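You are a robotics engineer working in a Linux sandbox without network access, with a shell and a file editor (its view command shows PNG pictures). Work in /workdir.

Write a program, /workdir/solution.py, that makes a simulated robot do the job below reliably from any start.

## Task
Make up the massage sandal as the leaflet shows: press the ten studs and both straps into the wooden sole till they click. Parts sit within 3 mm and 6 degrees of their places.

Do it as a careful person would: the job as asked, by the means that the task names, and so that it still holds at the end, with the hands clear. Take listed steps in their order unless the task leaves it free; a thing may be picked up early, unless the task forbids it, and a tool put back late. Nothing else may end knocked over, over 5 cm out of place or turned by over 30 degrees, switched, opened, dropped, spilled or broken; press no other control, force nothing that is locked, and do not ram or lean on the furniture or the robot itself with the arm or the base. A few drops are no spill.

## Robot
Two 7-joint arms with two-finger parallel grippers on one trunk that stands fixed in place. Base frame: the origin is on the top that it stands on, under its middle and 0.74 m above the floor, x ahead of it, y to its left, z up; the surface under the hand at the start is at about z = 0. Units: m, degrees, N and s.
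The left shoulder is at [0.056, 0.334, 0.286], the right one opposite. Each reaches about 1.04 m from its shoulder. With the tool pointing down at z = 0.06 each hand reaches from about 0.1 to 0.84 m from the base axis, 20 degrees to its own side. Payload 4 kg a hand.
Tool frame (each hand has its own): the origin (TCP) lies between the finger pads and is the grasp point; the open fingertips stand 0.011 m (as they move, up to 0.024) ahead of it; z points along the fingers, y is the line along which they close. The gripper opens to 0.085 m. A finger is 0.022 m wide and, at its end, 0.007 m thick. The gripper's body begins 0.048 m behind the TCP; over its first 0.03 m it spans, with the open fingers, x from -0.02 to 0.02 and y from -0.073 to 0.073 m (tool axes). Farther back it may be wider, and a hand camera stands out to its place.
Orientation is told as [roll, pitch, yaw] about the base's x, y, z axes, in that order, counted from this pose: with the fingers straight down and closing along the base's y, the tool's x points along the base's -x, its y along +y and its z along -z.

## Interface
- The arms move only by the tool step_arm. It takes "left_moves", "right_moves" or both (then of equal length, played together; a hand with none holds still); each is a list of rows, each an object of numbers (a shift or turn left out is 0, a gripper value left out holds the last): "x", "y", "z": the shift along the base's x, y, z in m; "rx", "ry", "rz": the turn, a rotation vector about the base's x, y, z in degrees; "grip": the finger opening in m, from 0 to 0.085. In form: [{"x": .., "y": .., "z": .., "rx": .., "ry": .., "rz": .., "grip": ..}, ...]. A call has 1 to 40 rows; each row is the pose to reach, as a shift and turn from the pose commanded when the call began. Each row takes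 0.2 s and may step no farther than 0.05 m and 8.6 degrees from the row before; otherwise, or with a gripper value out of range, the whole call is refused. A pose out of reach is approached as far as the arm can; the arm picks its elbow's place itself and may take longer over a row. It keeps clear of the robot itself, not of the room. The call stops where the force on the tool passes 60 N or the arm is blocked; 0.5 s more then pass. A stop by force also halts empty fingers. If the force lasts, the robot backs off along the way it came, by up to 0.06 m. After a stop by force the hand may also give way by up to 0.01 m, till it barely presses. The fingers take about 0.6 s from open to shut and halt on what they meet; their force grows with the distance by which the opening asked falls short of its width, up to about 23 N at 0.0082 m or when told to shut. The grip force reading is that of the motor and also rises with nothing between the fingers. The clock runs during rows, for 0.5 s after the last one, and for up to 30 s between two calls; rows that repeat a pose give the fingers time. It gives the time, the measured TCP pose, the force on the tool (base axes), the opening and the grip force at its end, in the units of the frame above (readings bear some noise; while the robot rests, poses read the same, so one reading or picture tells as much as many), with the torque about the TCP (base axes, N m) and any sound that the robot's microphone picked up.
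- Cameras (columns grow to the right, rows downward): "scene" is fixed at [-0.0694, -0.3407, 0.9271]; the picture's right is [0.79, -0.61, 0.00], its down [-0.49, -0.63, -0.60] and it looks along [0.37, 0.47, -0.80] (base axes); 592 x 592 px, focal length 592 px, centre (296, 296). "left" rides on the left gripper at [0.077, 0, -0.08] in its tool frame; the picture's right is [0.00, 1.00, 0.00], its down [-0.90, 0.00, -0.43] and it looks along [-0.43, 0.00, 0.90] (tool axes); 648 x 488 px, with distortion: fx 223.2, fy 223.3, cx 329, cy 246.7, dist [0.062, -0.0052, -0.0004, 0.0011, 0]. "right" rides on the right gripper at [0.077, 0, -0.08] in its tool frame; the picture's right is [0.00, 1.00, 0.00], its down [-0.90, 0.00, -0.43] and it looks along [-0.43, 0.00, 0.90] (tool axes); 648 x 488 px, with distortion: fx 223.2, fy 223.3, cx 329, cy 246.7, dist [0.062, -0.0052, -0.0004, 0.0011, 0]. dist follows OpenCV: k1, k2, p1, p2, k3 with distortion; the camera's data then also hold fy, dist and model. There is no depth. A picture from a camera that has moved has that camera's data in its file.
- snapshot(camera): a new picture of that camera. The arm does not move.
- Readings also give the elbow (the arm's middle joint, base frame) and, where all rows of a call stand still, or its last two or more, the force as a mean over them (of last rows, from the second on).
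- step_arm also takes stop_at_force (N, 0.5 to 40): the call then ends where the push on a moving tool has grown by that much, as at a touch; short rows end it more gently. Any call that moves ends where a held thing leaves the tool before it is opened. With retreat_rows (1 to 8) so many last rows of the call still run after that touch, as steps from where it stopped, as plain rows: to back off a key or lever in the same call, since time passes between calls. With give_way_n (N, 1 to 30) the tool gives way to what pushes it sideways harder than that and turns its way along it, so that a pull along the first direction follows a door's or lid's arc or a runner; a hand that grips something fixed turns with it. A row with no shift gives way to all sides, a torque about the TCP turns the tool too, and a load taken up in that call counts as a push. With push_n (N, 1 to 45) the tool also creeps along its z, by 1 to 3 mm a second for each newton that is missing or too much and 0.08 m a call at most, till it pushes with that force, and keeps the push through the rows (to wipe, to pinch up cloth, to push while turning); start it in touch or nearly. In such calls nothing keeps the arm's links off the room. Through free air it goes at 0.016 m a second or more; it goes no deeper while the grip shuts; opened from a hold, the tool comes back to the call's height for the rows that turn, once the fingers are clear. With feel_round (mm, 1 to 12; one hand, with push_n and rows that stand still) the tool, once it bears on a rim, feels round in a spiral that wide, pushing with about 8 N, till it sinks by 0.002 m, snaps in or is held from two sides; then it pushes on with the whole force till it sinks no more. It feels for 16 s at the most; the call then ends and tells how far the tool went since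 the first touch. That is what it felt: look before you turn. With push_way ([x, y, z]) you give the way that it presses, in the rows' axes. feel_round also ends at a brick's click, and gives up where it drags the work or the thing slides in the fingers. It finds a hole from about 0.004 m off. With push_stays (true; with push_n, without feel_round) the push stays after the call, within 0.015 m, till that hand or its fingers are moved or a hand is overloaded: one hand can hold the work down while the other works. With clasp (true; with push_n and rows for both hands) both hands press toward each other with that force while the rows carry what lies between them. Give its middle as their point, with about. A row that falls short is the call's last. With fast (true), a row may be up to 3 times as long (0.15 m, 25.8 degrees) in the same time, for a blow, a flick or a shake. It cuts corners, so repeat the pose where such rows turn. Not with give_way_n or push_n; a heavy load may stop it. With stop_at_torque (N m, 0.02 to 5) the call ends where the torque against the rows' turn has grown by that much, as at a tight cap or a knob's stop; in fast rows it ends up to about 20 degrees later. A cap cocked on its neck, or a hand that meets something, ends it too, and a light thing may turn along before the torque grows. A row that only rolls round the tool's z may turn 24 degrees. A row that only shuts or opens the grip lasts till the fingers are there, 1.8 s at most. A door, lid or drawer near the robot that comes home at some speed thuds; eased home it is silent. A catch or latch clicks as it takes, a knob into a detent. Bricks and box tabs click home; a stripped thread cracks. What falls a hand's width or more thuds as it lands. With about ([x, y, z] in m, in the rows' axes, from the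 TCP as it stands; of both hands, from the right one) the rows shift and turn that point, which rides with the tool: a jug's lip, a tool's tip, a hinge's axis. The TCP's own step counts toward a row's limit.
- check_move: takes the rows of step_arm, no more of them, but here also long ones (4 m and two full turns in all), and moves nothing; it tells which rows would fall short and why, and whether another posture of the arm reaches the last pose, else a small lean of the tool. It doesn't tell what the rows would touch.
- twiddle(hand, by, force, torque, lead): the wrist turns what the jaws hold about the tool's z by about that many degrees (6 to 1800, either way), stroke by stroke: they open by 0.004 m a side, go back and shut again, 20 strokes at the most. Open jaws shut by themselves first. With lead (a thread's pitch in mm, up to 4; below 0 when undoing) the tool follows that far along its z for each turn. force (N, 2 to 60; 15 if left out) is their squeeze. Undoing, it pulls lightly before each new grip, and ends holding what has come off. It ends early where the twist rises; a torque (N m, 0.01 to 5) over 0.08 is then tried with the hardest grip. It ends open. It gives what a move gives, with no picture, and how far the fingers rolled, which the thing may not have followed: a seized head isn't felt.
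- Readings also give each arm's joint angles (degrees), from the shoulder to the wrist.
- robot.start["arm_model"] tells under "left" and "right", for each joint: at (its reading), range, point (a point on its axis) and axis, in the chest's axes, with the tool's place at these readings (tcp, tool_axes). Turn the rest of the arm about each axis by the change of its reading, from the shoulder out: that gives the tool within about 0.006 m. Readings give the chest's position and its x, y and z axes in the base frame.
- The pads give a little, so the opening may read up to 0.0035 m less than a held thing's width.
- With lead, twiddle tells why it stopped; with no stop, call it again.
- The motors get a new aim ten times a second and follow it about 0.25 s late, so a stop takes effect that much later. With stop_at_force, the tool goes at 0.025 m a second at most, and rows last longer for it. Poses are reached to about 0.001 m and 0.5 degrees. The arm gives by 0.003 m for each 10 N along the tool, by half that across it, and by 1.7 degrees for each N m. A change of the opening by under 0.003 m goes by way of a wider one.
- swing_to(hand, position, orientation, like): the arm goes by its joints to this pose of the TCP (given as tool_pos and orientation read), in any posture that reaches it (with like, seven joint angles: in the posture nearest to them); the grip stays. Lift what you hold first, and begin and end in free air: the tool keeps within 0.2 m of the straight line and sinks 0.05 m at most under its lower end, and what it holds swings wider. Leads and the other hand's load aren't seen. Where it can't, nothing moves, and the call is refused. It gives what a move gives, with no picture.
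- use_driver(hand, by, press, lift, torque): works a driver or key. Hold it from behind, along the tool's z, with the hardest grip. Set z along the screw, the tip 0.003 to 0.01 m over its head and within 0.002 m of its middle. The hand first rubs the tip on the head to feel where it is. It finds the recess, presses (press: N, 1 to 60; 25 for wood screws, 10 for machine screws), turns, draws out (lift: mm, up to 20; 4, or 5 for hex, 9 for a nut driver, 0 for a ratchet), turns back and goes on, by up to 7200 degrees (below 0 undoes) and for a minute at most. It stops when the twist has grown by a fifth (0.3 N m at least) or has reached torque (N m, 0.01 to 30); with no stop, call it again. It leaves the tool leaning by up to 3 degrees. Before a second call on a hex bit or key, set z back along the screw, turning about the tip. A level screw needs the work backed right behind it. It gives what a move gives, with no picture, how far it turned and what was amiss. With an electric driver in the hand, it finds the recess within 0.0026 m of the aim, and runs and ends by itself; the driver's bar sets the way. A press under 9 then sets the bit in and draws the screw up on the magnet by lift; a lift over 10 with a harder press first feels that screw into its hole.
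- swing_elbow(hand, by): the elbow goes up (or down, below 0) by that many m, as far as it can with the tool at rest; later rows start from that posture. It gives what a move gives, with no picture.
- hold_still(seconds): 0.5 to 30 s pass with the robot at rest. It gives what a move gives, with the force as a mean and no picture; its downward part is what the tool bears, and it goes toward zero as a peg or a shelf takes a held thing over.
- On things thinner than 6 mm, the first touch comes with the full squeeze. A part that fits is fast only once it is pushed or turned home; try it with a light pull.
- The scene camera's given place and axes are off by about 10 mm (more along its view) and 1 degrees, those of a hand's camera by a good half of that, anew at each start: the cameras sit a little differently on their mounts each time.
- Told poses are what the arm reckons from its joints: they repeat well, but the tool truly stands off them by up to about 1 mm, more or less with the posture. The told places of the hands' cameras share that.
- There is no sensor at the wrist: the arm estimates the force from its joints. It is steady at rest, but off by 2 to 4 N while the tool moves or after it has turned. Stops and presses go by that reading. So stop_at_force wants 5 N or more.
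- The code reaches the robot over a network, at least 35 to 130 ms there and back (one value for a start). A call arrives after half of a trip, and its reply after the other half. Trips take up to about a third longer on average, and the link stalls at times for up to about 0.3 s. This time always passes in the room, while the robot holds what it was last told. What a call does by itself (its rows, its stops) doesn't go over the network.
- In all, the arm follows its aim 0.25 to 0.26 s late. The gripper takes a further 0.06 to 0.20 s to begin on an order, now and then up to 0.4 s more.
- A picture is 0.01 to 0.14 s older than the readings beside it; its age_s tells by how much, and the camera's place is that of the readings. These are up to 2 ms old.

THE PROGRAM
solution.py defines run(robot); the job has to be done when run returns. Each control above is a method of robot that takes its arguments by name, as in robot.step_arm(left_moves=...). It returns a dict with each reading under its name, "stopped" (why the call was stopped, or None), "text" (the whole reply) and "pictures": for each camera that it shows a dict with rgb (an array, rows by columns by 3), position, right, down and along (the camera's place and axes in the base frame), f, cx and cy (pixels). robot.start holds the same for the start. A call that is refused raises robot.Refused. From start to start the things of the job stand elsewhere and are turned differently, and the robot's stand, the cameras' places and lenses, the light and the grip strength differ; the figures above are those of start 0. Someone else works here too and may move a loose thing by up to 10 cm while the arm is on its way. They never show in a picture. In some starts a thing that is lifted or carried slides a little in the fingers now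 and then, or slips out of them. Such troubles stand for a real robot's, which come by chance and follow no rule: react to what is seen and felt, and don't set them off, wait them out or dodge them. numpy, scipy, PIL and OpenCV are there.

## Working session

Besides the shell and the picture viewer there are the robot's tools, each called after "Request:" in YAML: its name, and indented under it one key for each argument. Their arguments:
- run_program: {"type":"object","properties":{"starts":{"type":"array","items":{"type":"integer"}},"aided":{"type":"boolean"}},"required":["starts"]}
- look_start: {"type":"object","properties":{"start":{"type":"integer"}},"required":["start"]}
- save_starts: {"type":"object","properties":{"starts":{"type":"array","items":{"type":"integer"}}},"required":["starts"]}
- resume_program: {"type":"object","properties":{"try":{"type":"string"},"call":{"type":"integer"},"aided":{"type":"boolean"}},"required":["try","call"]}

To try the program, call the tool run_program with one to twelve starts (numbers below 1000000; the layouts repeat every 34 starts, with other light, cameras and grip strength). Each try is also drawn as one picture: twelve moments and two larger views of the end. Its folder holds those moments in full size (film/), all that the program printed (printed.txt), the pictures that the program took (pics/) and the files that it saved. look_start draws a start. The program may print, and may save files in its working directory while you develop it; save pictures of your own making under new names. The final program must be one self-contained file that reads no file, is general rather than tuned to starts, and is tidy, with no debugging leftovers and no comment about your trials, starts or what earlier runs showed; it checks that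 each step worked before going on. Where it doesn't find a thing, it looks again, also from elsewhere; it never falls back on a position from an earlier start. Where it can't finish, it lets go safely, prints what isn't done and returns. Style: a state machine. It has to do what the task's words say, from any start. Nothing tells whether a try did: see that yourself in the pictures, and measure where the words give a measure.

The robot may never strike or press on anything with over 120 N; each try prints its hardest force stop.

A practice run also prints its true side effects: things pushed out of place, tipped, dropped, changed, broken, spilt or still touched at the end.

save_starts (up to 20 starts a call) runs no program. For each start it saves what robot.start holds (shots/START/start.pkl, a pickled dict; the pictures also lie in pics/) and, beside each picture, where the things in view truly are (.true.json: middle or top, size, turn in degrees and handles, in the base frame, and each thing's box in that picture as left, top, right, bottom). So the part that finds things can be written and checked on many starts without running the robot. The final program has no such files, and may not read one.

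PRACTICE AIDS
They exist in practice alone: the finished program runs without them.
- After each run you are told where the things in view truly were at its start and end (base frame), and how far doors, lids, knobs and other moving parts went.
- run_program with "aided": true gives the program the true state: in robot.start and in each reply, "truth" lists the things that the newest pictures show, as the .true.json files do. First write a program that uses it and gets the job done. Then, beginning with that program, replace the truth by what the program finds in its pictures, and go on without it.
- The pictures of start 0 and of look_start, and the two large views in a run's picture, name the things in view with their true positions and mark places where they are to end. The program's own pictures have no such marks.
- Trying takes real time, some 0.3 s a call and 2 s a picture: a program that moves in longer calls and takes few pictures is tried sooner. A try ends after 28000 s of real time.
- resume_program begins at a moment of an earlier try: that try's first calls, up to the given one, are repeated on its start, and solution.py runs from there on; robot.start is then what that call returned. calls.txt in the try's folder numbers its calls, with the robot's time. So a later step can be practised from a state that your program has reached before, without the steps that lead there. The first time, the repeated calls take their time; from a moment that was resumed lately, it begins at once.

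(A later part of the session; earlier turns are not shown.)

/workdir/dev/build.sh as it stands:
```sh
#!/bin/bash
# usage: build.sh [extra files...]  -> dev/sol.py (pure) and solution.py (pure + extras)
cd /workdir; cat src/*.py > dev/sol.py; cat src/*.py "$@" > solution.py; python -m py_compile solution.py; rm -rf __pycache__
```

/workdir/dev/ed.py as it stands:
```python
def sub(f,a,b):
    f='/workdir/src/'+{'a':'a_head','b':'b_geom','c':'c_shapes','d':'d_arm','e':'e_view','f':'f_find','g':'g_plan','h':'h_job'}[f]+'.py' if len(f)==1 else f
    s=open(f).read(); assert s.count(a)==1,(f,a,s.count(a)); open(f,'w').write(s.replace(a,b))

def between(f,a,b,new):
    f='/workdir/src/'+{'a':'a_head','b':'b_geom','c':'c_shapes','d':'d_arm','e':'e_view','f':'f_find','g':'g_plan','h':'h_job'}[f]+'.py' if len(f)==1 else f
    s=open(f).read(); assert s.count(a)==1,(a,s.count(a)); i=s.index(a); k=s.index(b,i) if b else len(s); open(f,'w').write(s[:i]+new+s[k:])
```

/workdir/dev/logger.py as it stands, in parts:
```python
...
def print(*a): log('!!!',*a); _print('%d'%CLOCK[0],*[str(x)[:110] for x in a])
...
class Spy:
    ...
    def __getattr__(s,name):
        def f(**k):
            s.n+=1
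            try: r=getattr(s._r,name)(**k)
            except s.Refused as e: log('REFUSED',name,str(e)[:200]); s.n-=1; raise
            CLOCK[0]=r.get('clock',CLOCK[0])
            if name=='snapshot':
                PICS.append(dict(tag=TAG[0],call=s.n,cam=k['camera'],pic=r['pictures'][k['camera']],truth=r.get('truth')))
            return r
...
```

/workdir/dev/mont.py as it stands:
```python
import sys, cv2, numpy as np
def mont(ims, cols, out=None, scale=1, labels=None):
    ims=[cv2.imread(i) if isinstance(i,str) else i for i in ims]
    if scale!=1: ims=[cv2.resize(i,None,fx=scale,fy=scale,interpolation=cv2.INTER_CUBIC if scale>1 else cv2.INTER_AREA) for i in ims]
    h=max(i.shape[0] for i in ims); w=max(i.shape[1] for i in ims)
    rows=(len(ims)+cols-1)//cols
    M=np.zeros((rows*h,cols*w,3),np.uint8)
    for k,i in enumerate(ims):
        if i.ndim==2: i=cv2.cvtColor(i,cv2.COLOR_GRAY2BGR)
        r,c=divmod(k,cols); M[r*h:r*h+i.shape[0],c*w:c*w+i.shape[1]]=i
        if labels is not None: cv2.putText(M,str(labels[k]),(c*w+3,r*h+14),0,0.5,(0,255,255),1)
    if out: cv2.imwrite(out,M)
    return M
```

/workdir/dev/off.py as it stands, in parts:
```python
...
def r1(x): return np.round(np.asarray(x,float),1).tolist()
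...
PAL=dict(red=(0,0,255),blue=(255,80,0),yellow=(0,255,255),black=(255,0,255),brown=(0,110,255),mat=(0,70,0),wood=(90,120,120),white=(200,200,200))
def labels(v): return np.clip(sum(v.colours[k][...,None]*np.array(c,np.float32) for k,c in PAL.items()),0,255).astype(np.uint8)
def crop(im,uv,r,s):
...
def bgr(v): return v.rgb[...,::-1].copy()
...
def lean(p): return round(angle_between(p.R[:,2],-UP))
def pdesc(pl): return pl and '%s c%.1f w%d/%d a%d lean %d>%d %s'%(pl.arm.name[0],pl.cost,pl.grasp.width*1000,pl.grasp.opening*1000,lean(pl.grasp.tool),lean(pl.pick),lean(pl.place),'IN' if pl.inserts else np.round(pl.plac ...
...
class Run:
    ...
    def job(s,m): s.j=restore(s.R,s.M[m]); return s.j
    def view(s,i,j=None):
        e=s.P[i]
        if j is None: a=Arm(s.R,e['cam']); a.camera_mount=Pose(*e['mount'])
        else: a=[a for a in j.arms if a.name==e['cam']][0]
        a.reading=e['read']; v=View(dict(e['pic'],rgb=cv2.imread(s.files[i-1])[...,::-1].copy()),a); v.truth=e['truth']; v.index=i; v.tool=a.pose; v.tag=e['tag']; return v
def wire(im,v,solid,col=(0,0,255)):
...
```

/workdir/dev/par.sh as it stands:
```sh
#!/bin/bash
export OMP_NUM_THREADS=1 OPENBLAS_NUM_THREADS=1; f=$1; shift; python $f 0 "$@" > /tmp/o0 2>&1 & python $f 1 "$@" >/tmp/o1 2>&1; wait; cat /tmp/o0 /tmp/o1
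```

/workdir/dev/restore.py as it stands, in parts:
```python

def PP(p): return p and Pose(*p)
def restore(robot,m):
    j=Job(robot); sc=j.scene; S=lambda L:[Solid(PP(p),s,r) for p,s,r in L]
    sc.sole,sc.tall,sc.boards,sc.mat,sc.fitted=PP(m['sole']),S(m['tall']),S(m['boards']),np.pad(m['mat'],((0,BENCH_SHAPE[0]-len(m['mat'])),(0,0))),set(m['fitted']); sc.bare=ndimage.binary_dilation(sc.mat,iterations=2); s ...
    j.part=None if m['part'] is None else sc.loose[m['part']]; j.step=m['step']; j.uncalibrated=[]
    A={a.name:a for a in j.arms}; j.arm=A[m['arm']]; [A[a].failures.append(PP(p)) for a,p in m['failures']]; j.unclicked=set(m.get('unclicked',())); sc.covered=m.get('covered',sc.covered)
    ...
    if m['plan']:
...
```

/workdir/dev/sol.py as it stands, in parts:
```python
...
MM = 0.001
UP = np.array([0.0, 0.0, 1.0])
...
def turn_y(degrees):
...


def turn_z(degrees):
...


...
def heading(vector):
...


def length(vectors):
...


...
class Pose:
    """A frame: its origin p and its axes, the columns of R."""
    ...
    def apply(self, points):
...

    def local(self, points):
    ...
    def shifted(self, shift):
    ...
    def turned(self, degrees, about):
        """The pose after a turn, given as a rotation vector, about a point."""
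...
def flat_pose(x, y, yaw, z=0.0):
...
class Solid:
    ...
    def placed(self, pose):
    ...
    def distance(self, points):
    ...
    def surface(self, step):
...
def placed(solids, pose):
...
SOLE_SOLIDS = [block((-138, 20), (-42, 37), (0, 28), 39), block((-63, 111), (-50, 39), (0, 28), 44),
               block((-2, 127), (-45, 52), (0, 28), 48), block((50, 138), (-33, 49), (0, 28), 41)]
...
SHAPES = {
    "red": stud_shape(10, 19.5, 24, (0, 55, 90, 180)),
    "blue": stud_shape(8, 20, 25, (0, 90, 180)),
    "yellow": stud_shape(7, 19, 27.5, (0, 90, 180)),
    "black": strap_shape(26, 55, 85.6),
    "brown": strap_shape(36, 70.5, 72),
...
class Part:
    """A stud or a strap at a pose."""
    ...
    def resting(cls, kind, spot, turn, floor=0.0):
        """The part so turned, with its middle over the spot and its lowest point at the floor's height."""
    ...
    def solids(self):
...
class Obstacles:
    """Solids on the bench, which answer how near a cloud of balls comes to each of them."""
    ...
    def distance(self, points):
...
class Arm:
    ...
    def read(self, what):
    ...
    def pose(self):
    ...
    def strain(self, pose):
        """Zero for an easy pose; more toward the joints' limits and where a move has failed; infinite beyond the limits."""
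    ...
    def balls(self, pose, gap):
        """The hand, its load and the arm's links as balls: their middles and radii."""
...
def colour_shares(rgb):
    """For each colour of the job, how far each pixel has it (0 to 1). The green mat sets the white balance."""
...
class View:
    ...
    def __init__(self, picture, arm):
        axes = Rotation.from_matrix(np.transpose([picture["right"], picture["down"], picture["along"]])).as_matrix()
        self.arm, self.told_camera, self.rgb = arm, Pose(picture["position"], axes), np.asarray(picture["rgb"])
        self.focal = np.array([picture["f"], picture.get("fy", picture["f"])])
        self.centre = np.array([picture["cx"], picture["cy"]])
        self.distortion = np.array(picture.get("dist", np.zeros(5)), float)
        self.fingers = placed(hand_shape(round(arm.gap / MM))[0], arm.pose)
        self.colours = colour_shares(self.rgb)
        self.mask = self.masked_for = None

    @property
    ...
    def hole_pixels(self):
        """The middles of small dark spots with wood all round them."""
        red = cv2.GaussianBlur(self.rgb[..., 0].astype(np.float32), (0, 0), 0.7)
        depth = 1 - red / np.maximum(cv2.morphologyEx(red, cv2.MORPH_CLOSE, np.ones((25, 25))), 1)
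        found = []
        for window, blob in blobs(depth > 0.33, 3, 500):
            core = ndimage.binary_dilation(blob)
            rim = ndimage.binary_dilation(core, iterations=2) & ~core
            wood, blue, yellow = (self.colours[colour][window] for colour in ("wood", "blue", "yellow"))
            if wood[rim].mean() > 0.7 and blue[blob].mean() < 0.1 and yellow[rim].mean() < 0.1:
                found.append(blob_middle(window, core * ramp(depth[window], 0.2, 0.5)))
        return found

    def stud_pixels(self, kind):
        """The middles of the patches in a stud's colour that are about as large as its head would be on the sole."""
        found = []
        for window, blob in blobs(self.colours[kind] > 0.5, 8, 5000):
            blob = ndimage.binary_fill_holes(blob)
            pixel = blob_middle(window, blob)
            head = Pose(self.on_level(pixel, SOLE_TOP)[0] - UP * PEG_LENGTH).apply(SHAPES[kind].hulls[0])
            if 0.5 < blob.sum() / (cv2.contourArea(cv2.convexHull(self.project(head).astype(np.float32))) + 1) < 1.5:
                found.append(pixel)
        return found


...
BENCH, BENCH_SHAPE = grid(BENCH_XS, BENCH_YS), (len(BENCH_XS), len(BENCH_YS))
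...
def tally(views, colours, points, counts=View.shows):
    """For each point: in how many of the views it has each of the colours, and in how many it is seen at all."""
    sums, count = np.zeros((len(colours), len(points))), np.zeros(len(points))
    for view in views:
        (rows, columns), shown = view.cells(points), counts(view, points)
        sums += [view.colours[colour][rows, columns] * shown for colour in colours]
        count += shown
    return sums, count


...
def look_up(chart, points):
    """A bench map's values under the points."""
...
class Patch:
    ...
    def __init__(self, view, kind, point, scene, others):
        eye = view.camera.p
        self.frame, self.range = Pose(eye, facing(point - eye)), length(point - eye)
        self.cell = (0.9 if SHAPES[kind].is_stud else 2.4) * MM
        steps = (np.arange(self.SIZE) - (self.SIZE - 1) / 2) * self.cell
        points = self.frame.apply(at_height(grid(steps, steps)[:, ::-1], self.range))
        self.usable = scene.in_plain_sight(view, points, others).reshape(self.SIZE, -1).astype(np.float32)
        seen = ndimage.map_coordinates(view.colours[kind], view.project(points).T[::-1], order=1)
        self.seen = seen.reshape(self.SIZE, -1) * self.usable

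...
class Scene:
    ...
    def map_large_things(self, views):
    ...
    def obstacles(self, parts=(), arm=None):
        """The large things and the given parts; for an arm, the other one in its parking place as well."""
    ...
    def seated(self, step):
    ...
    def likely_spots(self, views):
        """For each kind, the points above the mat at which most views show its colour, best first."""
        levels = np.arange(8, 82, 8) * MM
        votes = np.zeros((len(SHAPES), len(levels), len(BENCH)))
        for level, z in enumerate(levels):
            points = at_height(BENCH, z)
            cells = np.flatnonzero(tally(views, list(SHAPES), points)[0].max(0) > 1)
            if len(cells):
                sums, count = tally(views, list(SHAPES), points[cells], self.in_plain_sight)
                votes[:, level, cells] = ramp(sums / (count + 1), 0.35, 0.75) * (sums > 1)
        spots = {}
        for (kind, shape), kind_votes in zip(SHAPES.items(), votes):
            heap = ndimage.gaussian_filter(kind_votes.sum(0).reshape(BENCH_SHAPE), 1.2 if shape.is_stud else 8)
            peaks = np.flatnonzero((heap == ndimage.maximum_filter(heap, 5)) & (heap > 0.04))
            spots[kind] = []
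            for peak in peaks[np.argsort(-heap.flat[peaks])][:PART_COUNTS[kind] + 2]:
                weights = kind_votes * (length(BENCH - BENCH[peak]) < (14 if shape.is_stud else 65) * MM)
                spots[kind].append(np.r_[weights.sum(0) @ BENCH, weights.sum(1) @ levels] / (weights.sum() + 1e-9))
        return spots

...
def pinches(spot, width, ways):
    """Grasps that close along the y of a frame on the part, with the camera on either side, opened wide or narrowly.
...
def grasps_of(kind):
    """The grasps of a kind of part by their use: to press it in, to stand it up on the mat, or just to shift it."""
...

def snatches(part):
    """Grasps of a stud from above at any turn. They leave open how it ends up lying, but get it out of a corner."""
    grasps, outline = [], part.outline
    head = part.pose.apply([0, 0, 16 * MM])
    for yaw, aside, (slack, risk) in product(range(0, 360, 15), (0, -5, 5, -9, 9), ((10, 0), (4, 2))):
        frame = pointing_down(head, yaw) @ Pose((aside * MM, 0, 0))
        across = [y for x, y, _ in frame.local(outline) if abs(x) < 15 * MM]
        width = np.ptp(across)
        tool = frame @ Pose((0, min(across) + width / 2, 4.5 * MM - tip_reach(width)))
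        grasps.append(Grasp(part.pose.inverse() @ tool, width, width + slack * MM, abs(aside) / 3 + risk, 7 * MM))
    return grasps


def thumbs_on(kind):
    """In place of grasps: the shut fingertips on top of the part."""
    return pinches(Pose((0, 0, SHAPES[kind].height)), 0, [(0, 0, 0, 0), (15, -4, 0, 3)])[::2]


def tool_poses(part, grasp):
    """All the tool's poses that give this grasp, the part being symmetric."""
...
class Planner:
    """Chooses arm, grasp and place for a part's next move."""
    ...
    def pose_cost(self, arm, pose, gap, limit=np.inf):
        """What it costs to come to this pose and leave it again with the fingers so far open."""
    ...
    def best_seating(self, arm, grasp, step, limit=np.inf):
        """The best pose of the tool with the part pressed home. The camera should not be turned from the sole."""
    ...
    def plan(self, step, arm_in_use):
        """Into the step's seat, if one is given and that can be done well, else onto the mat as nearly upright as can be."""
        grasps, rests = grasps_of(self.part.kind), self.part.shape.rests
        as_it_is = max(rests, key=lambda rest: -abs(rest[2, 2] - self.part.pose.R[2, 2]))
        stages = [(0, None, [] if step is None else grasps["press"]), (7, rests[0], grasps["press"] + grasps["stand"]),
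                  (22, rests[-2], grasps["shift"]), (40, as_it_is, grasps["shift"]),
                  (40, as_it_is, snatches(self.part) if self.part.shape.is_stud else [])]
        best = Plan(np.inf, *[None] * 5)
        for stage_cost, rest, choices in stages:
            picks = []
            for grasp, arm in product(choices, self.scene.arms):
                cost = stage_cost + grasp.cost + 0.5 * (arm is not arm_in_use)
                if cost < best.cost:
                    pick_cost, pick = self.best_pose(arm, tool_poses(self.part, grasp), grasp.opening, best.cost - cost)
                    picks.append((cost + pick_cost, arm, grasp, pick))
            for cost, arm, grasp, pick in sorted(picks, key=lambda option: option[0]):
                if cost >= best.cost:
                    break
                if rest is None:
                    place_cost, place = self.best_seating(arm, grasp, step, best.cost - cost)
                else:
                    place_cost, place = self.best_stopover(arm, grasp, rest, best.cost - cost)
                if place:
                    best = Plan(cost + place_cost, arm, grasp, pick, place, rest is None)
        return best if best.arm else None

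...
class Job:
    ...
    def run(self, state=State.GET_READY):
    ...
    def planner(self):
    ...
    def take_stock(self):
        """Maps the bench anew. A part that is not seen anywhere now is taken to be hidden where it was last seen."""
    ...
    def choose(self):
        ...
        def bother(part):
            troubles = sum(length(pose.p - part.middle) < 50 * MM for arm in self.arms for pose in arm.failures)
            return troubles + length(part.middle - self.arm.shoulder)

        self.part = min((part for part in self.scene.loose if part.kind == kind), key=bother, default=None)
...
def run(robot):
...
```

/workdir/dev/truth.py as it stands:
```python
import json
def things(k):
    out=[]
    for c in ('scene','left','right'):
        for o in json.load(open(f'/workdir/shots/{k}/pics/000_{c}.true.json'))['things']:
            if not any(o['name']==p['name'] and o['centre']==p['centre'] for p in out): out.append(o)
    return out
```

```bash
cd /workdir && cat > /tmp/t.py <<'EOF'
exec(open('/workdir/dev/off.py').read())
R=Run('021_start51'); j=R.job(112); n=R.M[112]['pic']; ims=[]
for i in (n-3,n-2,n-1,n):
    v=R.view(i,j); im=bgr(v)
    for s in j.scene.tall[12:14]+j.scene.boards: wire(im,v,s)
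    ims.append(im)
print(r1(j.part.middle*1000),j.part.pose.R)
cv2.imwrite('v/a.png',np.vstack([np.hstack(ims[:2]),np.hstack(ims[2:])]))
EOF
python /tmp/t.py
```

```text
[334.8, -223.5, 13.0] [[ 0.98  0.   -0.21]
 [-0.21  0.   -0.98]
 [ 0.    1.    0.  ]]
```

View /workdir/v/a.png

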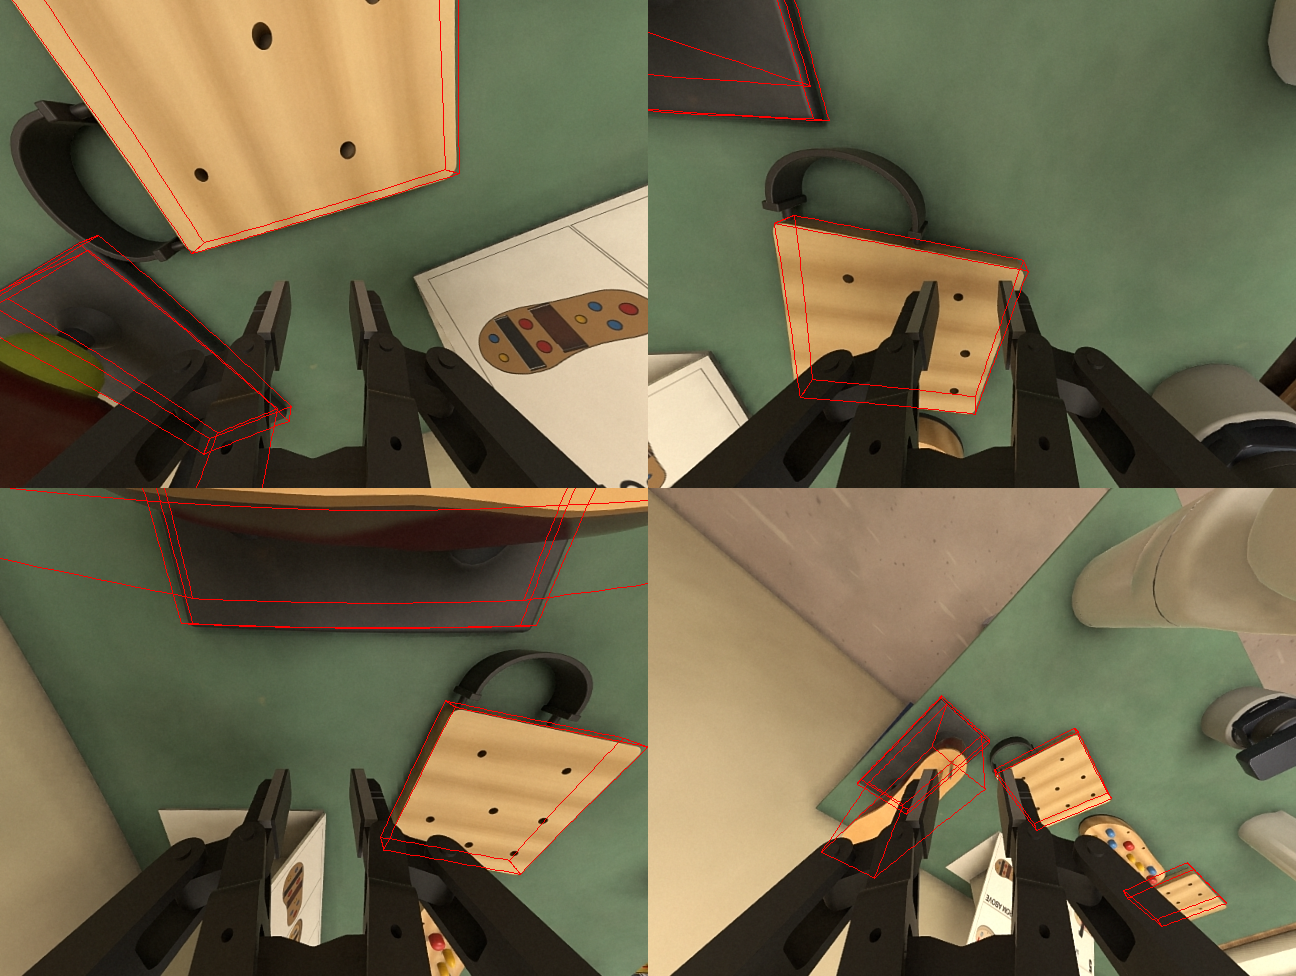

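```bash
cd /workdir && cat > /tmp/t.py <<'EOF'
exec(open('/workdir/dev/off.py').read())
R=Run('021_start51'); j=R.job(112); P=j.planner()
for use in ('stand','shift'):
  for g in grasps_of('black')[use]:
    if g.opening-g.width>0.01: continue
    for t in tool_poses(j.part,g):
        if lean(t)>75: continue
        o=[]
        for a in j.arms:
            pts,rad=a.balls(t,g.opening); d=[(s.distance(pts)-rad).min() for s in P.obstacles[a].solids]
            o.append('%s strain %.1f gap %.0f solid %d cost %.1f'%(a.name[0],a.strain(t),min(d)*1000,np.argmin(d),P.pose_cost(a,t,g.opening)))
        print(use,round(g.width*1000),lean(g.tool),np.round(t.p*1000),*o)
EOF
python /tmp/t.py
```

```text
stand 8 45 [ 377. -232.   42.] l strain inf gap -48 solid 13 cost inf r strain 0.0 gap -48 solid 13 cost inf
stand 8 45 [ 377. -232.   42.] l strain inf gap -48 solid 13 cost inf r strain inf gap -48 solid 13 cost inf
stand 5 56 [ 360. -245.   43.] l strain inf gap -26 solid 13 cost inf r strain inf gap -26 solid 13 cost inf
stand 5 56 [ 360. -245.   43.] l strain inf gap -26 solid 13 cost inf r strain inf gap -26 solid 13 cost inf
stand 5 48 [ 359. -246.   41.] l strain inf gap -53 solid 7 cost inf r strain inf gap -26 solid 13 cost inf
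stand 5 48 [ 359. -246.   41.] l strain inf gap -53 solid 7 cost inf r strain inf gap -26 solid 13 cost inf
stand 5 64 [ 362. -244.   45.] l strain 0.0 gap -27 solid 13 cost inf r strain inf gap -27 solid 13 cost inf
stand 5 64 [ 362. -244.   45.] l strain 0.0 gap -27 solid 13 cost inf r strain inf gap -27 solid 13 cost inf
stand 8 45 [ 293. -214.   42.] l strain inf gap 11 solid 13 cost inf r strain inf gap 11 solid 13 cost inf
stand 8 45 [ 293. -214.   42.] l strain inf gap 11 solid 13 cost inf r strain inf gap 11 solid 13 cost inf
stand 5 56 [ 303. -233.   43.] l strain inf gap -47 solid 13 cost inf r strain 0.0 gap -47 solid 13 cost inf
stand 5 56 [ 303. -233.   43.] l strain inf gap -41 solid 13 cost inf r strain inf gap -41 solid 13 cost inf
stand 5 48 [ 304. -234.   41.] l strain inf gap -49 solid 13 cost inf r strain 0.0 gap -45 solid 13 cost inf
stand 5 48 [ 304. -234.   41.] l strain inf gap -49 solid 13 cost inf r strain inf gap -43 solid 13 cost inf
stand 5 64 [ 302. -231.   45.] l strain inf gap -42 solid 13 cost inf r strain 0.0 gap -42 solid 13 cost inf
stand 5 64 [ 302. -231.   45.] l strain inf gap -19 solid 13 cost inf r strain inf gap -19 solid 13 cost inf
shift 5 90 [ 367. -239.   39.] l strain 0.0 gap -22 solid 13 cost inf r strain 1.1 gap -22 solid 13 cost inf
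shift 5 90 [ 367. -239.   39.] l strain 0.0 gap -22 solid 13 cost inf r strain 0.3 gap -22 solid 13 cost inf
shift 5 74 [ 366. -241.   41.] l strain 0.0 gap -27 solid 13 cost inf r strain inf gap -27 solid 13 cost inf
shift 5 74 [ 366. -241.   41.] l strain 0.0 gap -27 solid 13 cost inf r strain inf gap -27 solid 13 cost inf
shift 8 135 [ 384. -199.   26.] l strain 0.4 gap -6 solid 17 cost inf r strain inf gap -6 solid 17 cost inf
shift 8 135 [ 384. -199.   26.] l strain 0.1 gap -10 solid 17 cost inf r strain 0.0 gap -10 solid 17 cost inf
shift 5 90 [ 299. -225.   39.] l strain 0.0 gap -4 solid 13 cost inf r strain inf gap -4 solid 13 cost inf
shift 5 90 [ 299. -225.   39.] l strain inf gap 20 solid 17 cost inf r strain inf gap 20 solid 17 cost inf
shift 5 74 [ 300. -227.   41.] l strain 0.1 gap -24 solid 13 cost inf r strain 0.0 gap -24 solid 13 cost inf
shift 5 74 [ 300. -227.   41.] l strain inf gap 0 solid 13 cost inf r strain 0.8 gap 0 solid 13 cost inf
shift 8 135 [ 300. -181.   26.] l strain 1.1 gap -6 solid 17 cost inf r strain inf gap -6 solid 17 cost inf
shift 8 135 [ 300. -181.   26.] l strain 0.2 gap -10 solid 17 cost inf r strain 0.0 gap -10 solid 17 cost inf
```

```bash
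cd /workdir && cat > /tmp/e.py <<'EOF'
exec(open('dev/ed.py').read())
between('g','    to_edge = flat_pose','    return {"press": press','''    to_edge = flat_pose(0, shape.width / 2, 90)
    for end in (-1, 1):
        foot = Pose((end * shape.span / 2, -9 * MM, 18 * MM)) @ to_edge
        stand += pinches(foot, 8 * MM, [(45, 11, 0, 1)])
        shift += pinches(foot, 8 * MM, [(135, -11, 0, 1), (110, -8, 0, 2), (90, 0, 0, 2), (70, 8, 0, 2)])
    for number, piece in enumerate(shape.solids[:8]):
        band = piece.pose @ Pose(R=turn_y(90 if number < 4 else -90)) @ to_edge
        shift += pinches(band, 5 * MM, [(90, 0, 11, 1), (70, 3, 9.5, 2), (110, -3, 9.5, 2), (45, 5, 6, 3), (135, -5, 6, 3)])
        if number in (1, 6):
            stand += pinches(band, 5 * MM, [(45, 5.7, 5.3, 3), (33, 6.5, 6.9, 3.5), (57, 4.1, 4.5, 3.5)])
''')
EOF
python /tmp/e.py; cat > /tmp/t13.py <<'EOF'
exec(open('/workdir/dev/off.py').read())
half=int(sys.argv[1]); rng=np.random.default_rng(half); res=[]
for name in (['020_start3','021_start51'],['021_start52','020_start31'])[half]:
    R=Run(name); j=R.job(5); sc=j.scene; sc.loose=[]
    for a in j.arms: a.aim=a.parking
    ob=sc.obstacles(); t0=time.time(); out=[]
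    while time.time()-t0<250:
        kind=rng.choice(['red','yellow','black','brown']); sh=SHAPES[kind]; lying=rng.random()<0.5
        p=Part.resting(kind,rng.uniform([0.03,-0.40],[0.66,0.72]),turn_z(rng.uniform(0,360))@sh.rests[-2 if lying else 0])
        d=ob.distance(p.outline).min()
        if d<0.001 or look_up(sc.mat,p.outline).min()<0.5: continue
        sc.loose=[p]; P=Planner(sc,p); G=grasps_of(kind); lev=4
        for n,gs in enumerate([G['press'],G['stand'],G['shift'],None]):
            if gs is None: gs=snatches(p) if sh.is_stud else []
            if any(np.isfinite(P.pose_cost(a,t,g.opening)) for g in gs if g.opening-g.width<0.009 for t in tool_poses(p,g)[:1 if n==3 else 99] for a in j.arms): lev=n; break
        out.append((kind,lying,p.middle,lev))
    im=np.full((760,1300,3),255,np.uint8); px=lambda q:(int(800-q[1]*1000),int(740-q[0]*1000))
    for s in ob.solids: cv2.polylines(im,[cv2.convexHull(np.array([px(c) for c in s.surface(0.02)]))],True,(120,120,120))
    for kind,lying,m,lev in out:
        col=[(0,200,0),(0,200,200),(255,150,0),(255,0,255),(0,0,255)][lev]
        if kind in('red','yellow'): cv2.circle(im,px(m),4,col,-1 if lying else 1)
        else: cv2.rectangle(im,np.subtract(px(m),5).tolist(),np.add(px(m),5).tolist(),col,-1 if lying else 1)
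    cv2.imwrite('v/cov_%s.png'%name,im); print(name,len(out),np.bincount([o[3] for o in out]))
EOF
dev/par.sh /tmp/t13.py; python -c "
import cv2,numpy as np
cv2.imwrite('v/a.png',cv2.resize(np.vstack([cv2.imread('v/cov_%s.png'%n) for n in ('020_start3','021_start52')]),None,fx=0.8,fy=0.8,interpolation=cv2.INTER_AREA))"
```

```text
020_start3 4006 [1841  875  902  103  285]
021_start51 5360 [2554 1281 1195   97  233]
021_start52 4986 [2357 1164 1102  101  262]
020_start31 5637 [2769 1346 1180  142  200]
```

View /workdir/v/a.png

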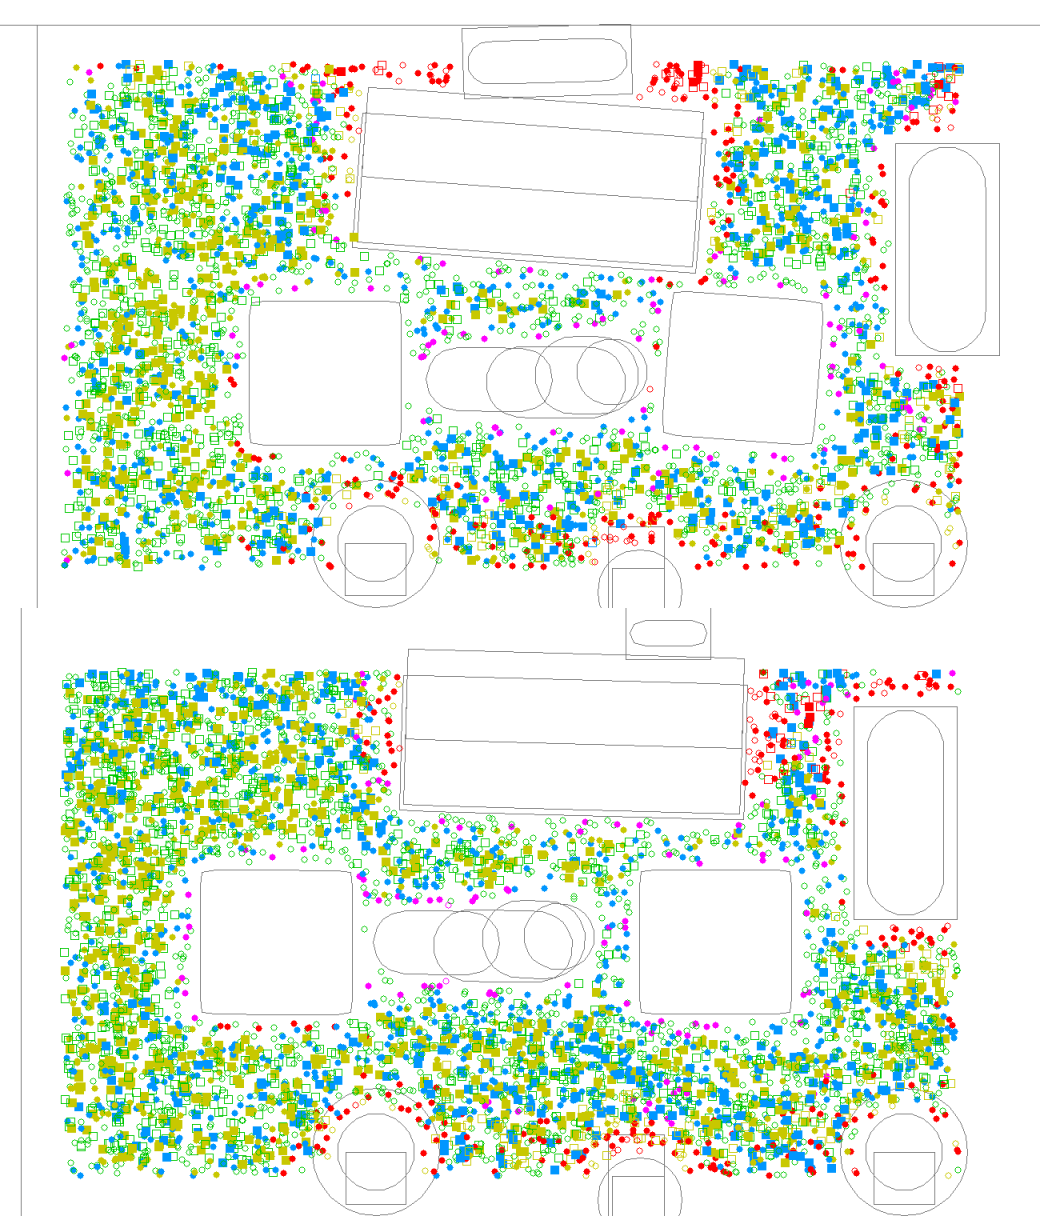

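```bash
cd /workdir && cat > /tmp/e.py <<'EOF'
exec(open('dev/ed.py').read())
between('g','def snatches','def thumbs_on','''def snatches(part):
    """Grasps of a stud at any turn about the vertical. They leave open how it ends up lying, but get it out of a corner."""
    ways = [(0, 0, 4.5, 0), (0, 5, 4.5, 1.5), (0, 9, 4.5, 3), (25, 7, 3, 3), (45, 7, 2.8, 4)]
    for yaw in range(0, 360 * part.shape.is_stud, 15):
        head = Pose((0, 0, 16 * MM), part.pose.R.T @ turn_z(yaw))
        across = head.local(np.vstack(part.shape.hulls))[:, 1]
        for grasp in pinches(head @ Pose((0, (across.min() + across.max()) / 2, 0)), np.ptp(across) - 2 * MM, ways):
            yield grasp._replace(least_width=7 * MM)


'''.replace(' * part.shape.is_stud',''))
EOF
python /tmp/e.py; sed -i 's/t0<250/t0<120/' /tmp/t13.py; dev/par.sh /tmp/t13.py; python -c "
import cv2,numpy as np
cv2.imwrite('v/a.png',cv2.resize(np.vstack([cv2.imread('v/cov_%s.png'%n) for n in ('020_start3',)]),None,fx=0.8,fy=0.8,interpolation=cv2.INTER_AREA))"
```

```text
020_start3 1554 [679 351 365  47 112]
021_start51 1882 [913 438 410  43  78]
021_start52 2063 [973 471 471  37 111]
020_start31 2206 [1052  553  463   55   83]
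```

View /workdir/v/a.png

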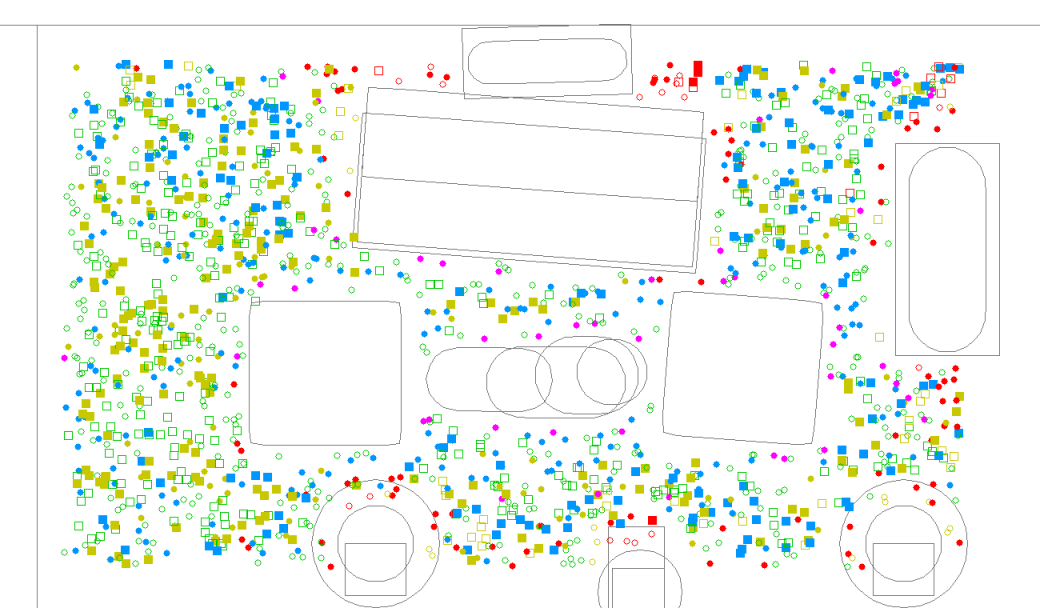

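```bash
cd /workdir && cat > /tmp/e.py <<'EOF'
exec(open('dev/ed.py').read())
sub('g','(25, 7, 3, 3), (45, 7, 2.8, 4)]','(25, -7, 3, 3), (45, -7, 2.8, 4)]')
EOF
python /tmp/e.py; dev/par.sh /tmp/t13.py; python -c "
import cv2,numpy as np
cv2.imwrite('v/a.png',cv2.resize(np.vstack([cv2.imread('v/cov_%s.png'%n) for n in ('020_start3',)]),None,fx=0.7,fy=0.7,interpolation=cv2.INTER_AREA))"; cat > /tmp/t.py <<'EOF'
exec(open('/workdir/dev/off.py').read())
import cProfile,pstats
def f():
  for n,m in (('021_start51',112),('016_start24',None),('016_start19',45)):
    R=Run(n); m=m or max(i for i,M in enumerate(R.M) if M['state']=='make_plan'); j=R.job(m); t=time.time(); pl=j.planner().plan(j.step,j.arm); print(pdesc(pl),time.time()-t)
f()
cProfile.run('f()','/tmp/prof'); pstats.Stats('/tmp/prof').sort_stats('cumtime').print_stats(16)
EOF
python /tmp/t.py | cut -c1-140 | grep -v '^$'
```

```text
020_start3 1903 [834 437 440 126  66]
021_start51 3460 [1699  799  749  157   56]
021_start52 2516 [1193  579  564  121   59]
020_start31 3305 [1558  824  718  167   38]
l c28.0 w5/18 a90 lean 0>0 [0.49 0.6 ] 7.516448497772217
l c45.4 w21/34 a90 lean 0>0 [0.57 0.45] 34.17419767379761
l c29.9 w16/29 a90 lean 0>0 [0.26 0.63] 15.851046323776245
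l c28.0 w5/18 a90 lean 0>0 [0.49 0.6 ] 6.377996444702148
l c45.4 w21/34 a90 lean 0>0 [0.57 0.45] 39.58193516731262
l c29.9 w16/29 a90 lean 0>0 [0.26 0.63] 15.15159296989441
Wed Dec 23 10:46:30 2026    /tmp/prof
         19735966 function calls (19525470 primitive calls) in 61.191 seconds
   Ordered by: cumulative time
   List reduced from 323 to 16 due to restriction <16>
   ncalls  tottime  percall  cumtime  percall filename:lineno(function)
        1    0.000    0.000   61.191   61.191 {built-in method builtins.exec}
        1    0.003    0.003   61.191   61.191 <string>:1(<module>)
        1    0.007    0.007   61.188   61.188 /tmp/t.py:3(f)
        3    0.009    0.003   61.081   20.360 /workdir/dev/sol.py:1268(plan)
      159    0.140    0.001   57.486    0.362 /workdir/dev/sol.py:1248(best_stopover)
    51580    0.416    0.000   54.290    0.001 /workdir/dev/sol.py:1189(pose_cost)
    26670    0.101    0.000   36.636    0.001 /workdir/dev/sol.py:1191(gaps)
    22052    0.128    0.000   33.597    0.002 /workdir/dev/sol.py:1212(best_pose)
484300/273810    0.144    0.000   31.389    0.000 {built-in method builtins.min}
    23736    0.084    0.000   31.294    0.001 /workdir/dev/sol.py:1262(<genexpr>)
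    26670    7.349    0.000   26.332    0.001 /workdir/dev/sol.py:298(gaps)
   352773   13.852    0.000   16.669    0.000 /workdir/dev/sol.py:145(distance)
   122788    3.312    0.000   15.512    0.000 /workdir/dev/sol.py:378(joints_for)
    26670    0.547    0.000   10.203    0.000 /workdir/dev/sol.py:396(balls)
    62758    0.591    0.000    9.614    0.000 /workdir/dev/sol.py:387(strain)
   330788    1.767    0.000    9.090    0.000 /workdir/dev/sol.py:65(angle_between)
```

View /workdir/v/a.png

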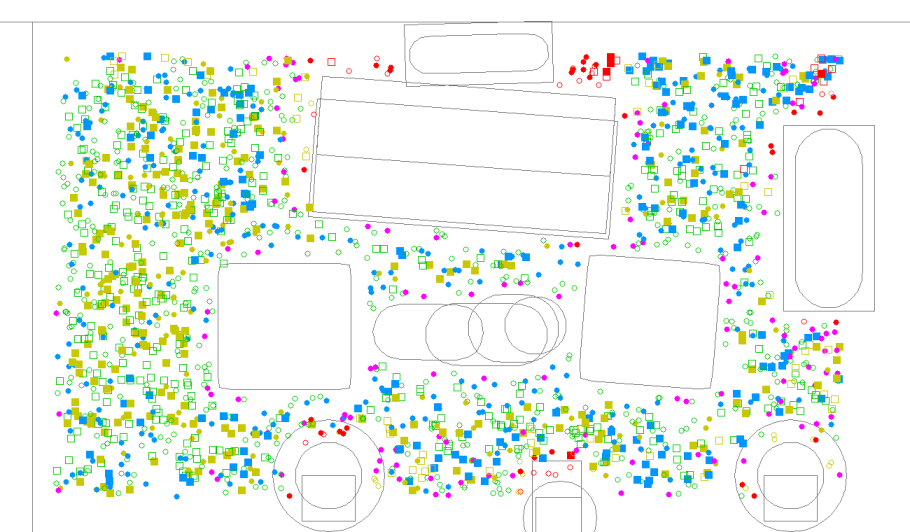

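```bash
cd /workdir && cat > /tmp/e.py <<'EOF'
exec(open('dev/ed.py').read())
sub('g','''                if cost >= best.cost:
                    break''','''                if cost + (0 if rest is None else 2.5) >= best.cost:
                    break''')
sub('h','''            return troubles + length(part.middle - self.arm.shoulder)
''','''            on_sole = Obstacles(placed(SOLE_SOLIDS, self.scene.sole)).distance([part.middle * [1, 1, 0.5]])[0] < 0
            return troubles - 3 * on_sole + length(part.middle - self.arm.shoulder)
''')
EOF
python /tmp/e.py; grep -ho "'hardest press[^']*'" runs/02[01]_*/log.txt | sort | uniq -c | sort -k1 -n -r | head -8; grep -h -E '#(7|11|52|198) ' runs/020_start10/log.txt | cut -c1-250; grep -h -E '#(40|155) ' runs/021_start67/log.txt | cut -c1-250; cat > /tmp/t14.py <<'EOF'
exec(open('/workdir/dev/off.py').read())
half=int(sys.argv[1]); rng=np.random.default_rng(half); res=[]
for name in [os.path.basename(d) for d in sorted(glob.glob('runs/02[01]_*'))][half::2]:
    R=Run(name); j=R.job(5); sc=j.scene; sc.loose=[]; s0=sc.sole; sc.sole=None; ob=sc.obstacles(); t0=time.time(); n=0; bad=[]
    pts=np.vstack([s.surface(0.01) for s in SOLE_SOLIDS])
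    for a in j.arms: a.aim=a.parking
    while time.time()-t0<60:
        d=rng.uniform(-0.1,0.1,2)
        if not 0.03<length(d)<0.1: continue
        sc.sole=s0.turned(UP*rng.uniform(-25,25),s0.p).shifted(np.r_[d,0])
        if ob.distance(sc.sole.apply(pts)).min()<0: continue
        n+=1; miss=[]
        for step in range(12):
            sc.fitted=set(range(step)); P=Planner(sc,sc.seated(step))
            if not any(P.best_seating(a,g,step)[1] for g in grasps_of(P.part.kind)['press'][::2] for a in j.arms): miss.append(step)
        if miss: bad.append((np.round(sc.sole.p[:2]*1000).tolist(),round(heading(sc.sole.R[:,0])),miss))
    print(name,n,len(bad),bad[:3])
EOF
dev/par.sh /tmp/t14.py
```

```text
  18.9   #7 l 16 [420.0, 500.0, 320.0] err [0.5, -0.6, -0.2] 0.4 F [6.5, -6.1, -3.3] gap 85.2 j3 -13  
  28.8   #11 l 17 [400.0, 240.0, 320.0] err [0.0, -0.4, 0.1] 0.2 F [4.8, -7.3, -2.7] gap 85.2 j3 -26  
 144.1   #52 l 17 [282.8, 641.7, 82.0] err [-0.3, -0.0, 0.3] 0.1 F [3.7, -7.5, -4.3] gap 85.2 j3 20  
 445.3   #198 l 2 [-65.1, 549.7, 125.8] err [-0.1, -0.5, 0.5] 0.3 F [-4.3, 7.6, 3.4] gap 31.5 j3 105  
 104.1   #40 r 33 [189.8, -729.3, 320.0] err [-0.7, -0.2, 0.8] 0.4 F [8.2, 4.7, 1.3] gap 85.1 j3 32  
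 366.6   #155 r 7 [189.8, -729.3, 320.0] err [-0.2, 0.1, 0.2] 0.4 F [10.2, 4.0, 0.9] gap 23.6 j3 24  
020_start10 123 6 [([178.0, 54.0], -1, [0]), ([186.0, 75.0], 15, [0]), ([180.0, 59.0], 5, [0])]
020_start29 181 0 []
020_start31 182 0 []
021_start46 195 0 []
021_start50 185 0 []
021_start52 187 0 []
021_start67 224 0 []
020_start15 191 0 []
020_start3 176 0 []
020_start4 199 0 []
021_start47 185 0 []
021_start51 197 0 []
021_start62 186 0 []
```

```bash
cd /workdir && grep -n 'colours\b' src/*.py | cut -c1-150; cat > /tmp/e.py <<'EOF'
exec(open('dev/ed.py').read())
sub('e','''        self.colours = colour_shares(self.rgb)
        self.mask = self.masked_for = None
''','''        self.percents = {colour: np.rint(100 * share).astype(np.uint8) for colour, share in colour_shares(self.rgb).items()}
        self.mask = self.masked_for = None

    def share(self, colour):
        return self.percents[colour] / np.float32(100)
''')
sub('e','self.colours[colour][window]','self.percents[colour][window]')
sub('e','wood[rim].mean() > 0.7 and blue[blob].mean() < 0.1 and yellow[rim].mean() < 0.1','wood[rim].mean() > 70 and blue[blob].mean() < 10 and yellow[rim].mean() < 10')
sub('e','self.colours[kind] > 0.5','self.percents[kind] > 50')
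sub('f','view.colours[colour][rows','view.share(colour)[rows')
sub('f','view.colours[kind],','view.share(kind),')
sub('f','votes = np.zeros((len(SHAPES), len(levels), len(BENCH)))','votes = np.zeros((len(SHAPES), len(levels), len(BENCH)), np.float32)')
sub('/workdir/dev/logger.py',"pic=r['pictures'][k['camera']],","pic=dict(r['pictures'][k['camera']],rgb=None),")
sub('/workdir/dev/off.py',"v.colours[k]","v.share(k)")
EOF
python /tmp/e.py; cat > /tmp/t.py <<'EOF'
import resource
exec(open('/workdir/dev/off.py').read())
rss=lambda t:print(t,resource.getrusage(0).ru_maxrss//1024)
rss('imp'); R=Run('021_start47'); j=R.job(3); rss('load'); print(R.M[3]['state']); j.views=[R.view(i,j) for i in R.M[3]['views']]; rss('views')
t=time.time(); j.scene.map_large_things(j.views); rss('large'); j.take_stock(); rss('stock'); print(time.time()-t,len(j.scene.loose))
EOF
python /tmp/t.py; dev/build.sh dev/logger.py
```

```text
src/e_view.py:45:        self.colours = colour_shares(self.rgb)
src/e_view.py:105:            wood, blue, yellow = (self.colours[colour][window] for colour in ("wood", "blue", "yellow"))
src/e_view.py:113:        for window, blob in blobs(self.colours[kind] > 0.5, 8, 5000):
src/f_find.py:11:def tally(views, colours, points, counts=View.shows):
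src/f_find.py:12:    """For each point: in how many of the views it has each of the colours, and in how many it is seen at all."""
src/f_find.py:13:    sums, count = np.zeros((len(colours), len(points))), np.zeros(len(points))
src/f_find.py:16:        sums += [view.colours[colour][rows, columns] * shown for colour in colours]
src/f_find.py:118:        seen = ndimage.map_coordinates(view.colours[kind], view.project(points).T[::-1], order=1)
imp 95
load 99
take_stock
views 185
large 198
stock 198
16.079352378845215 12
```

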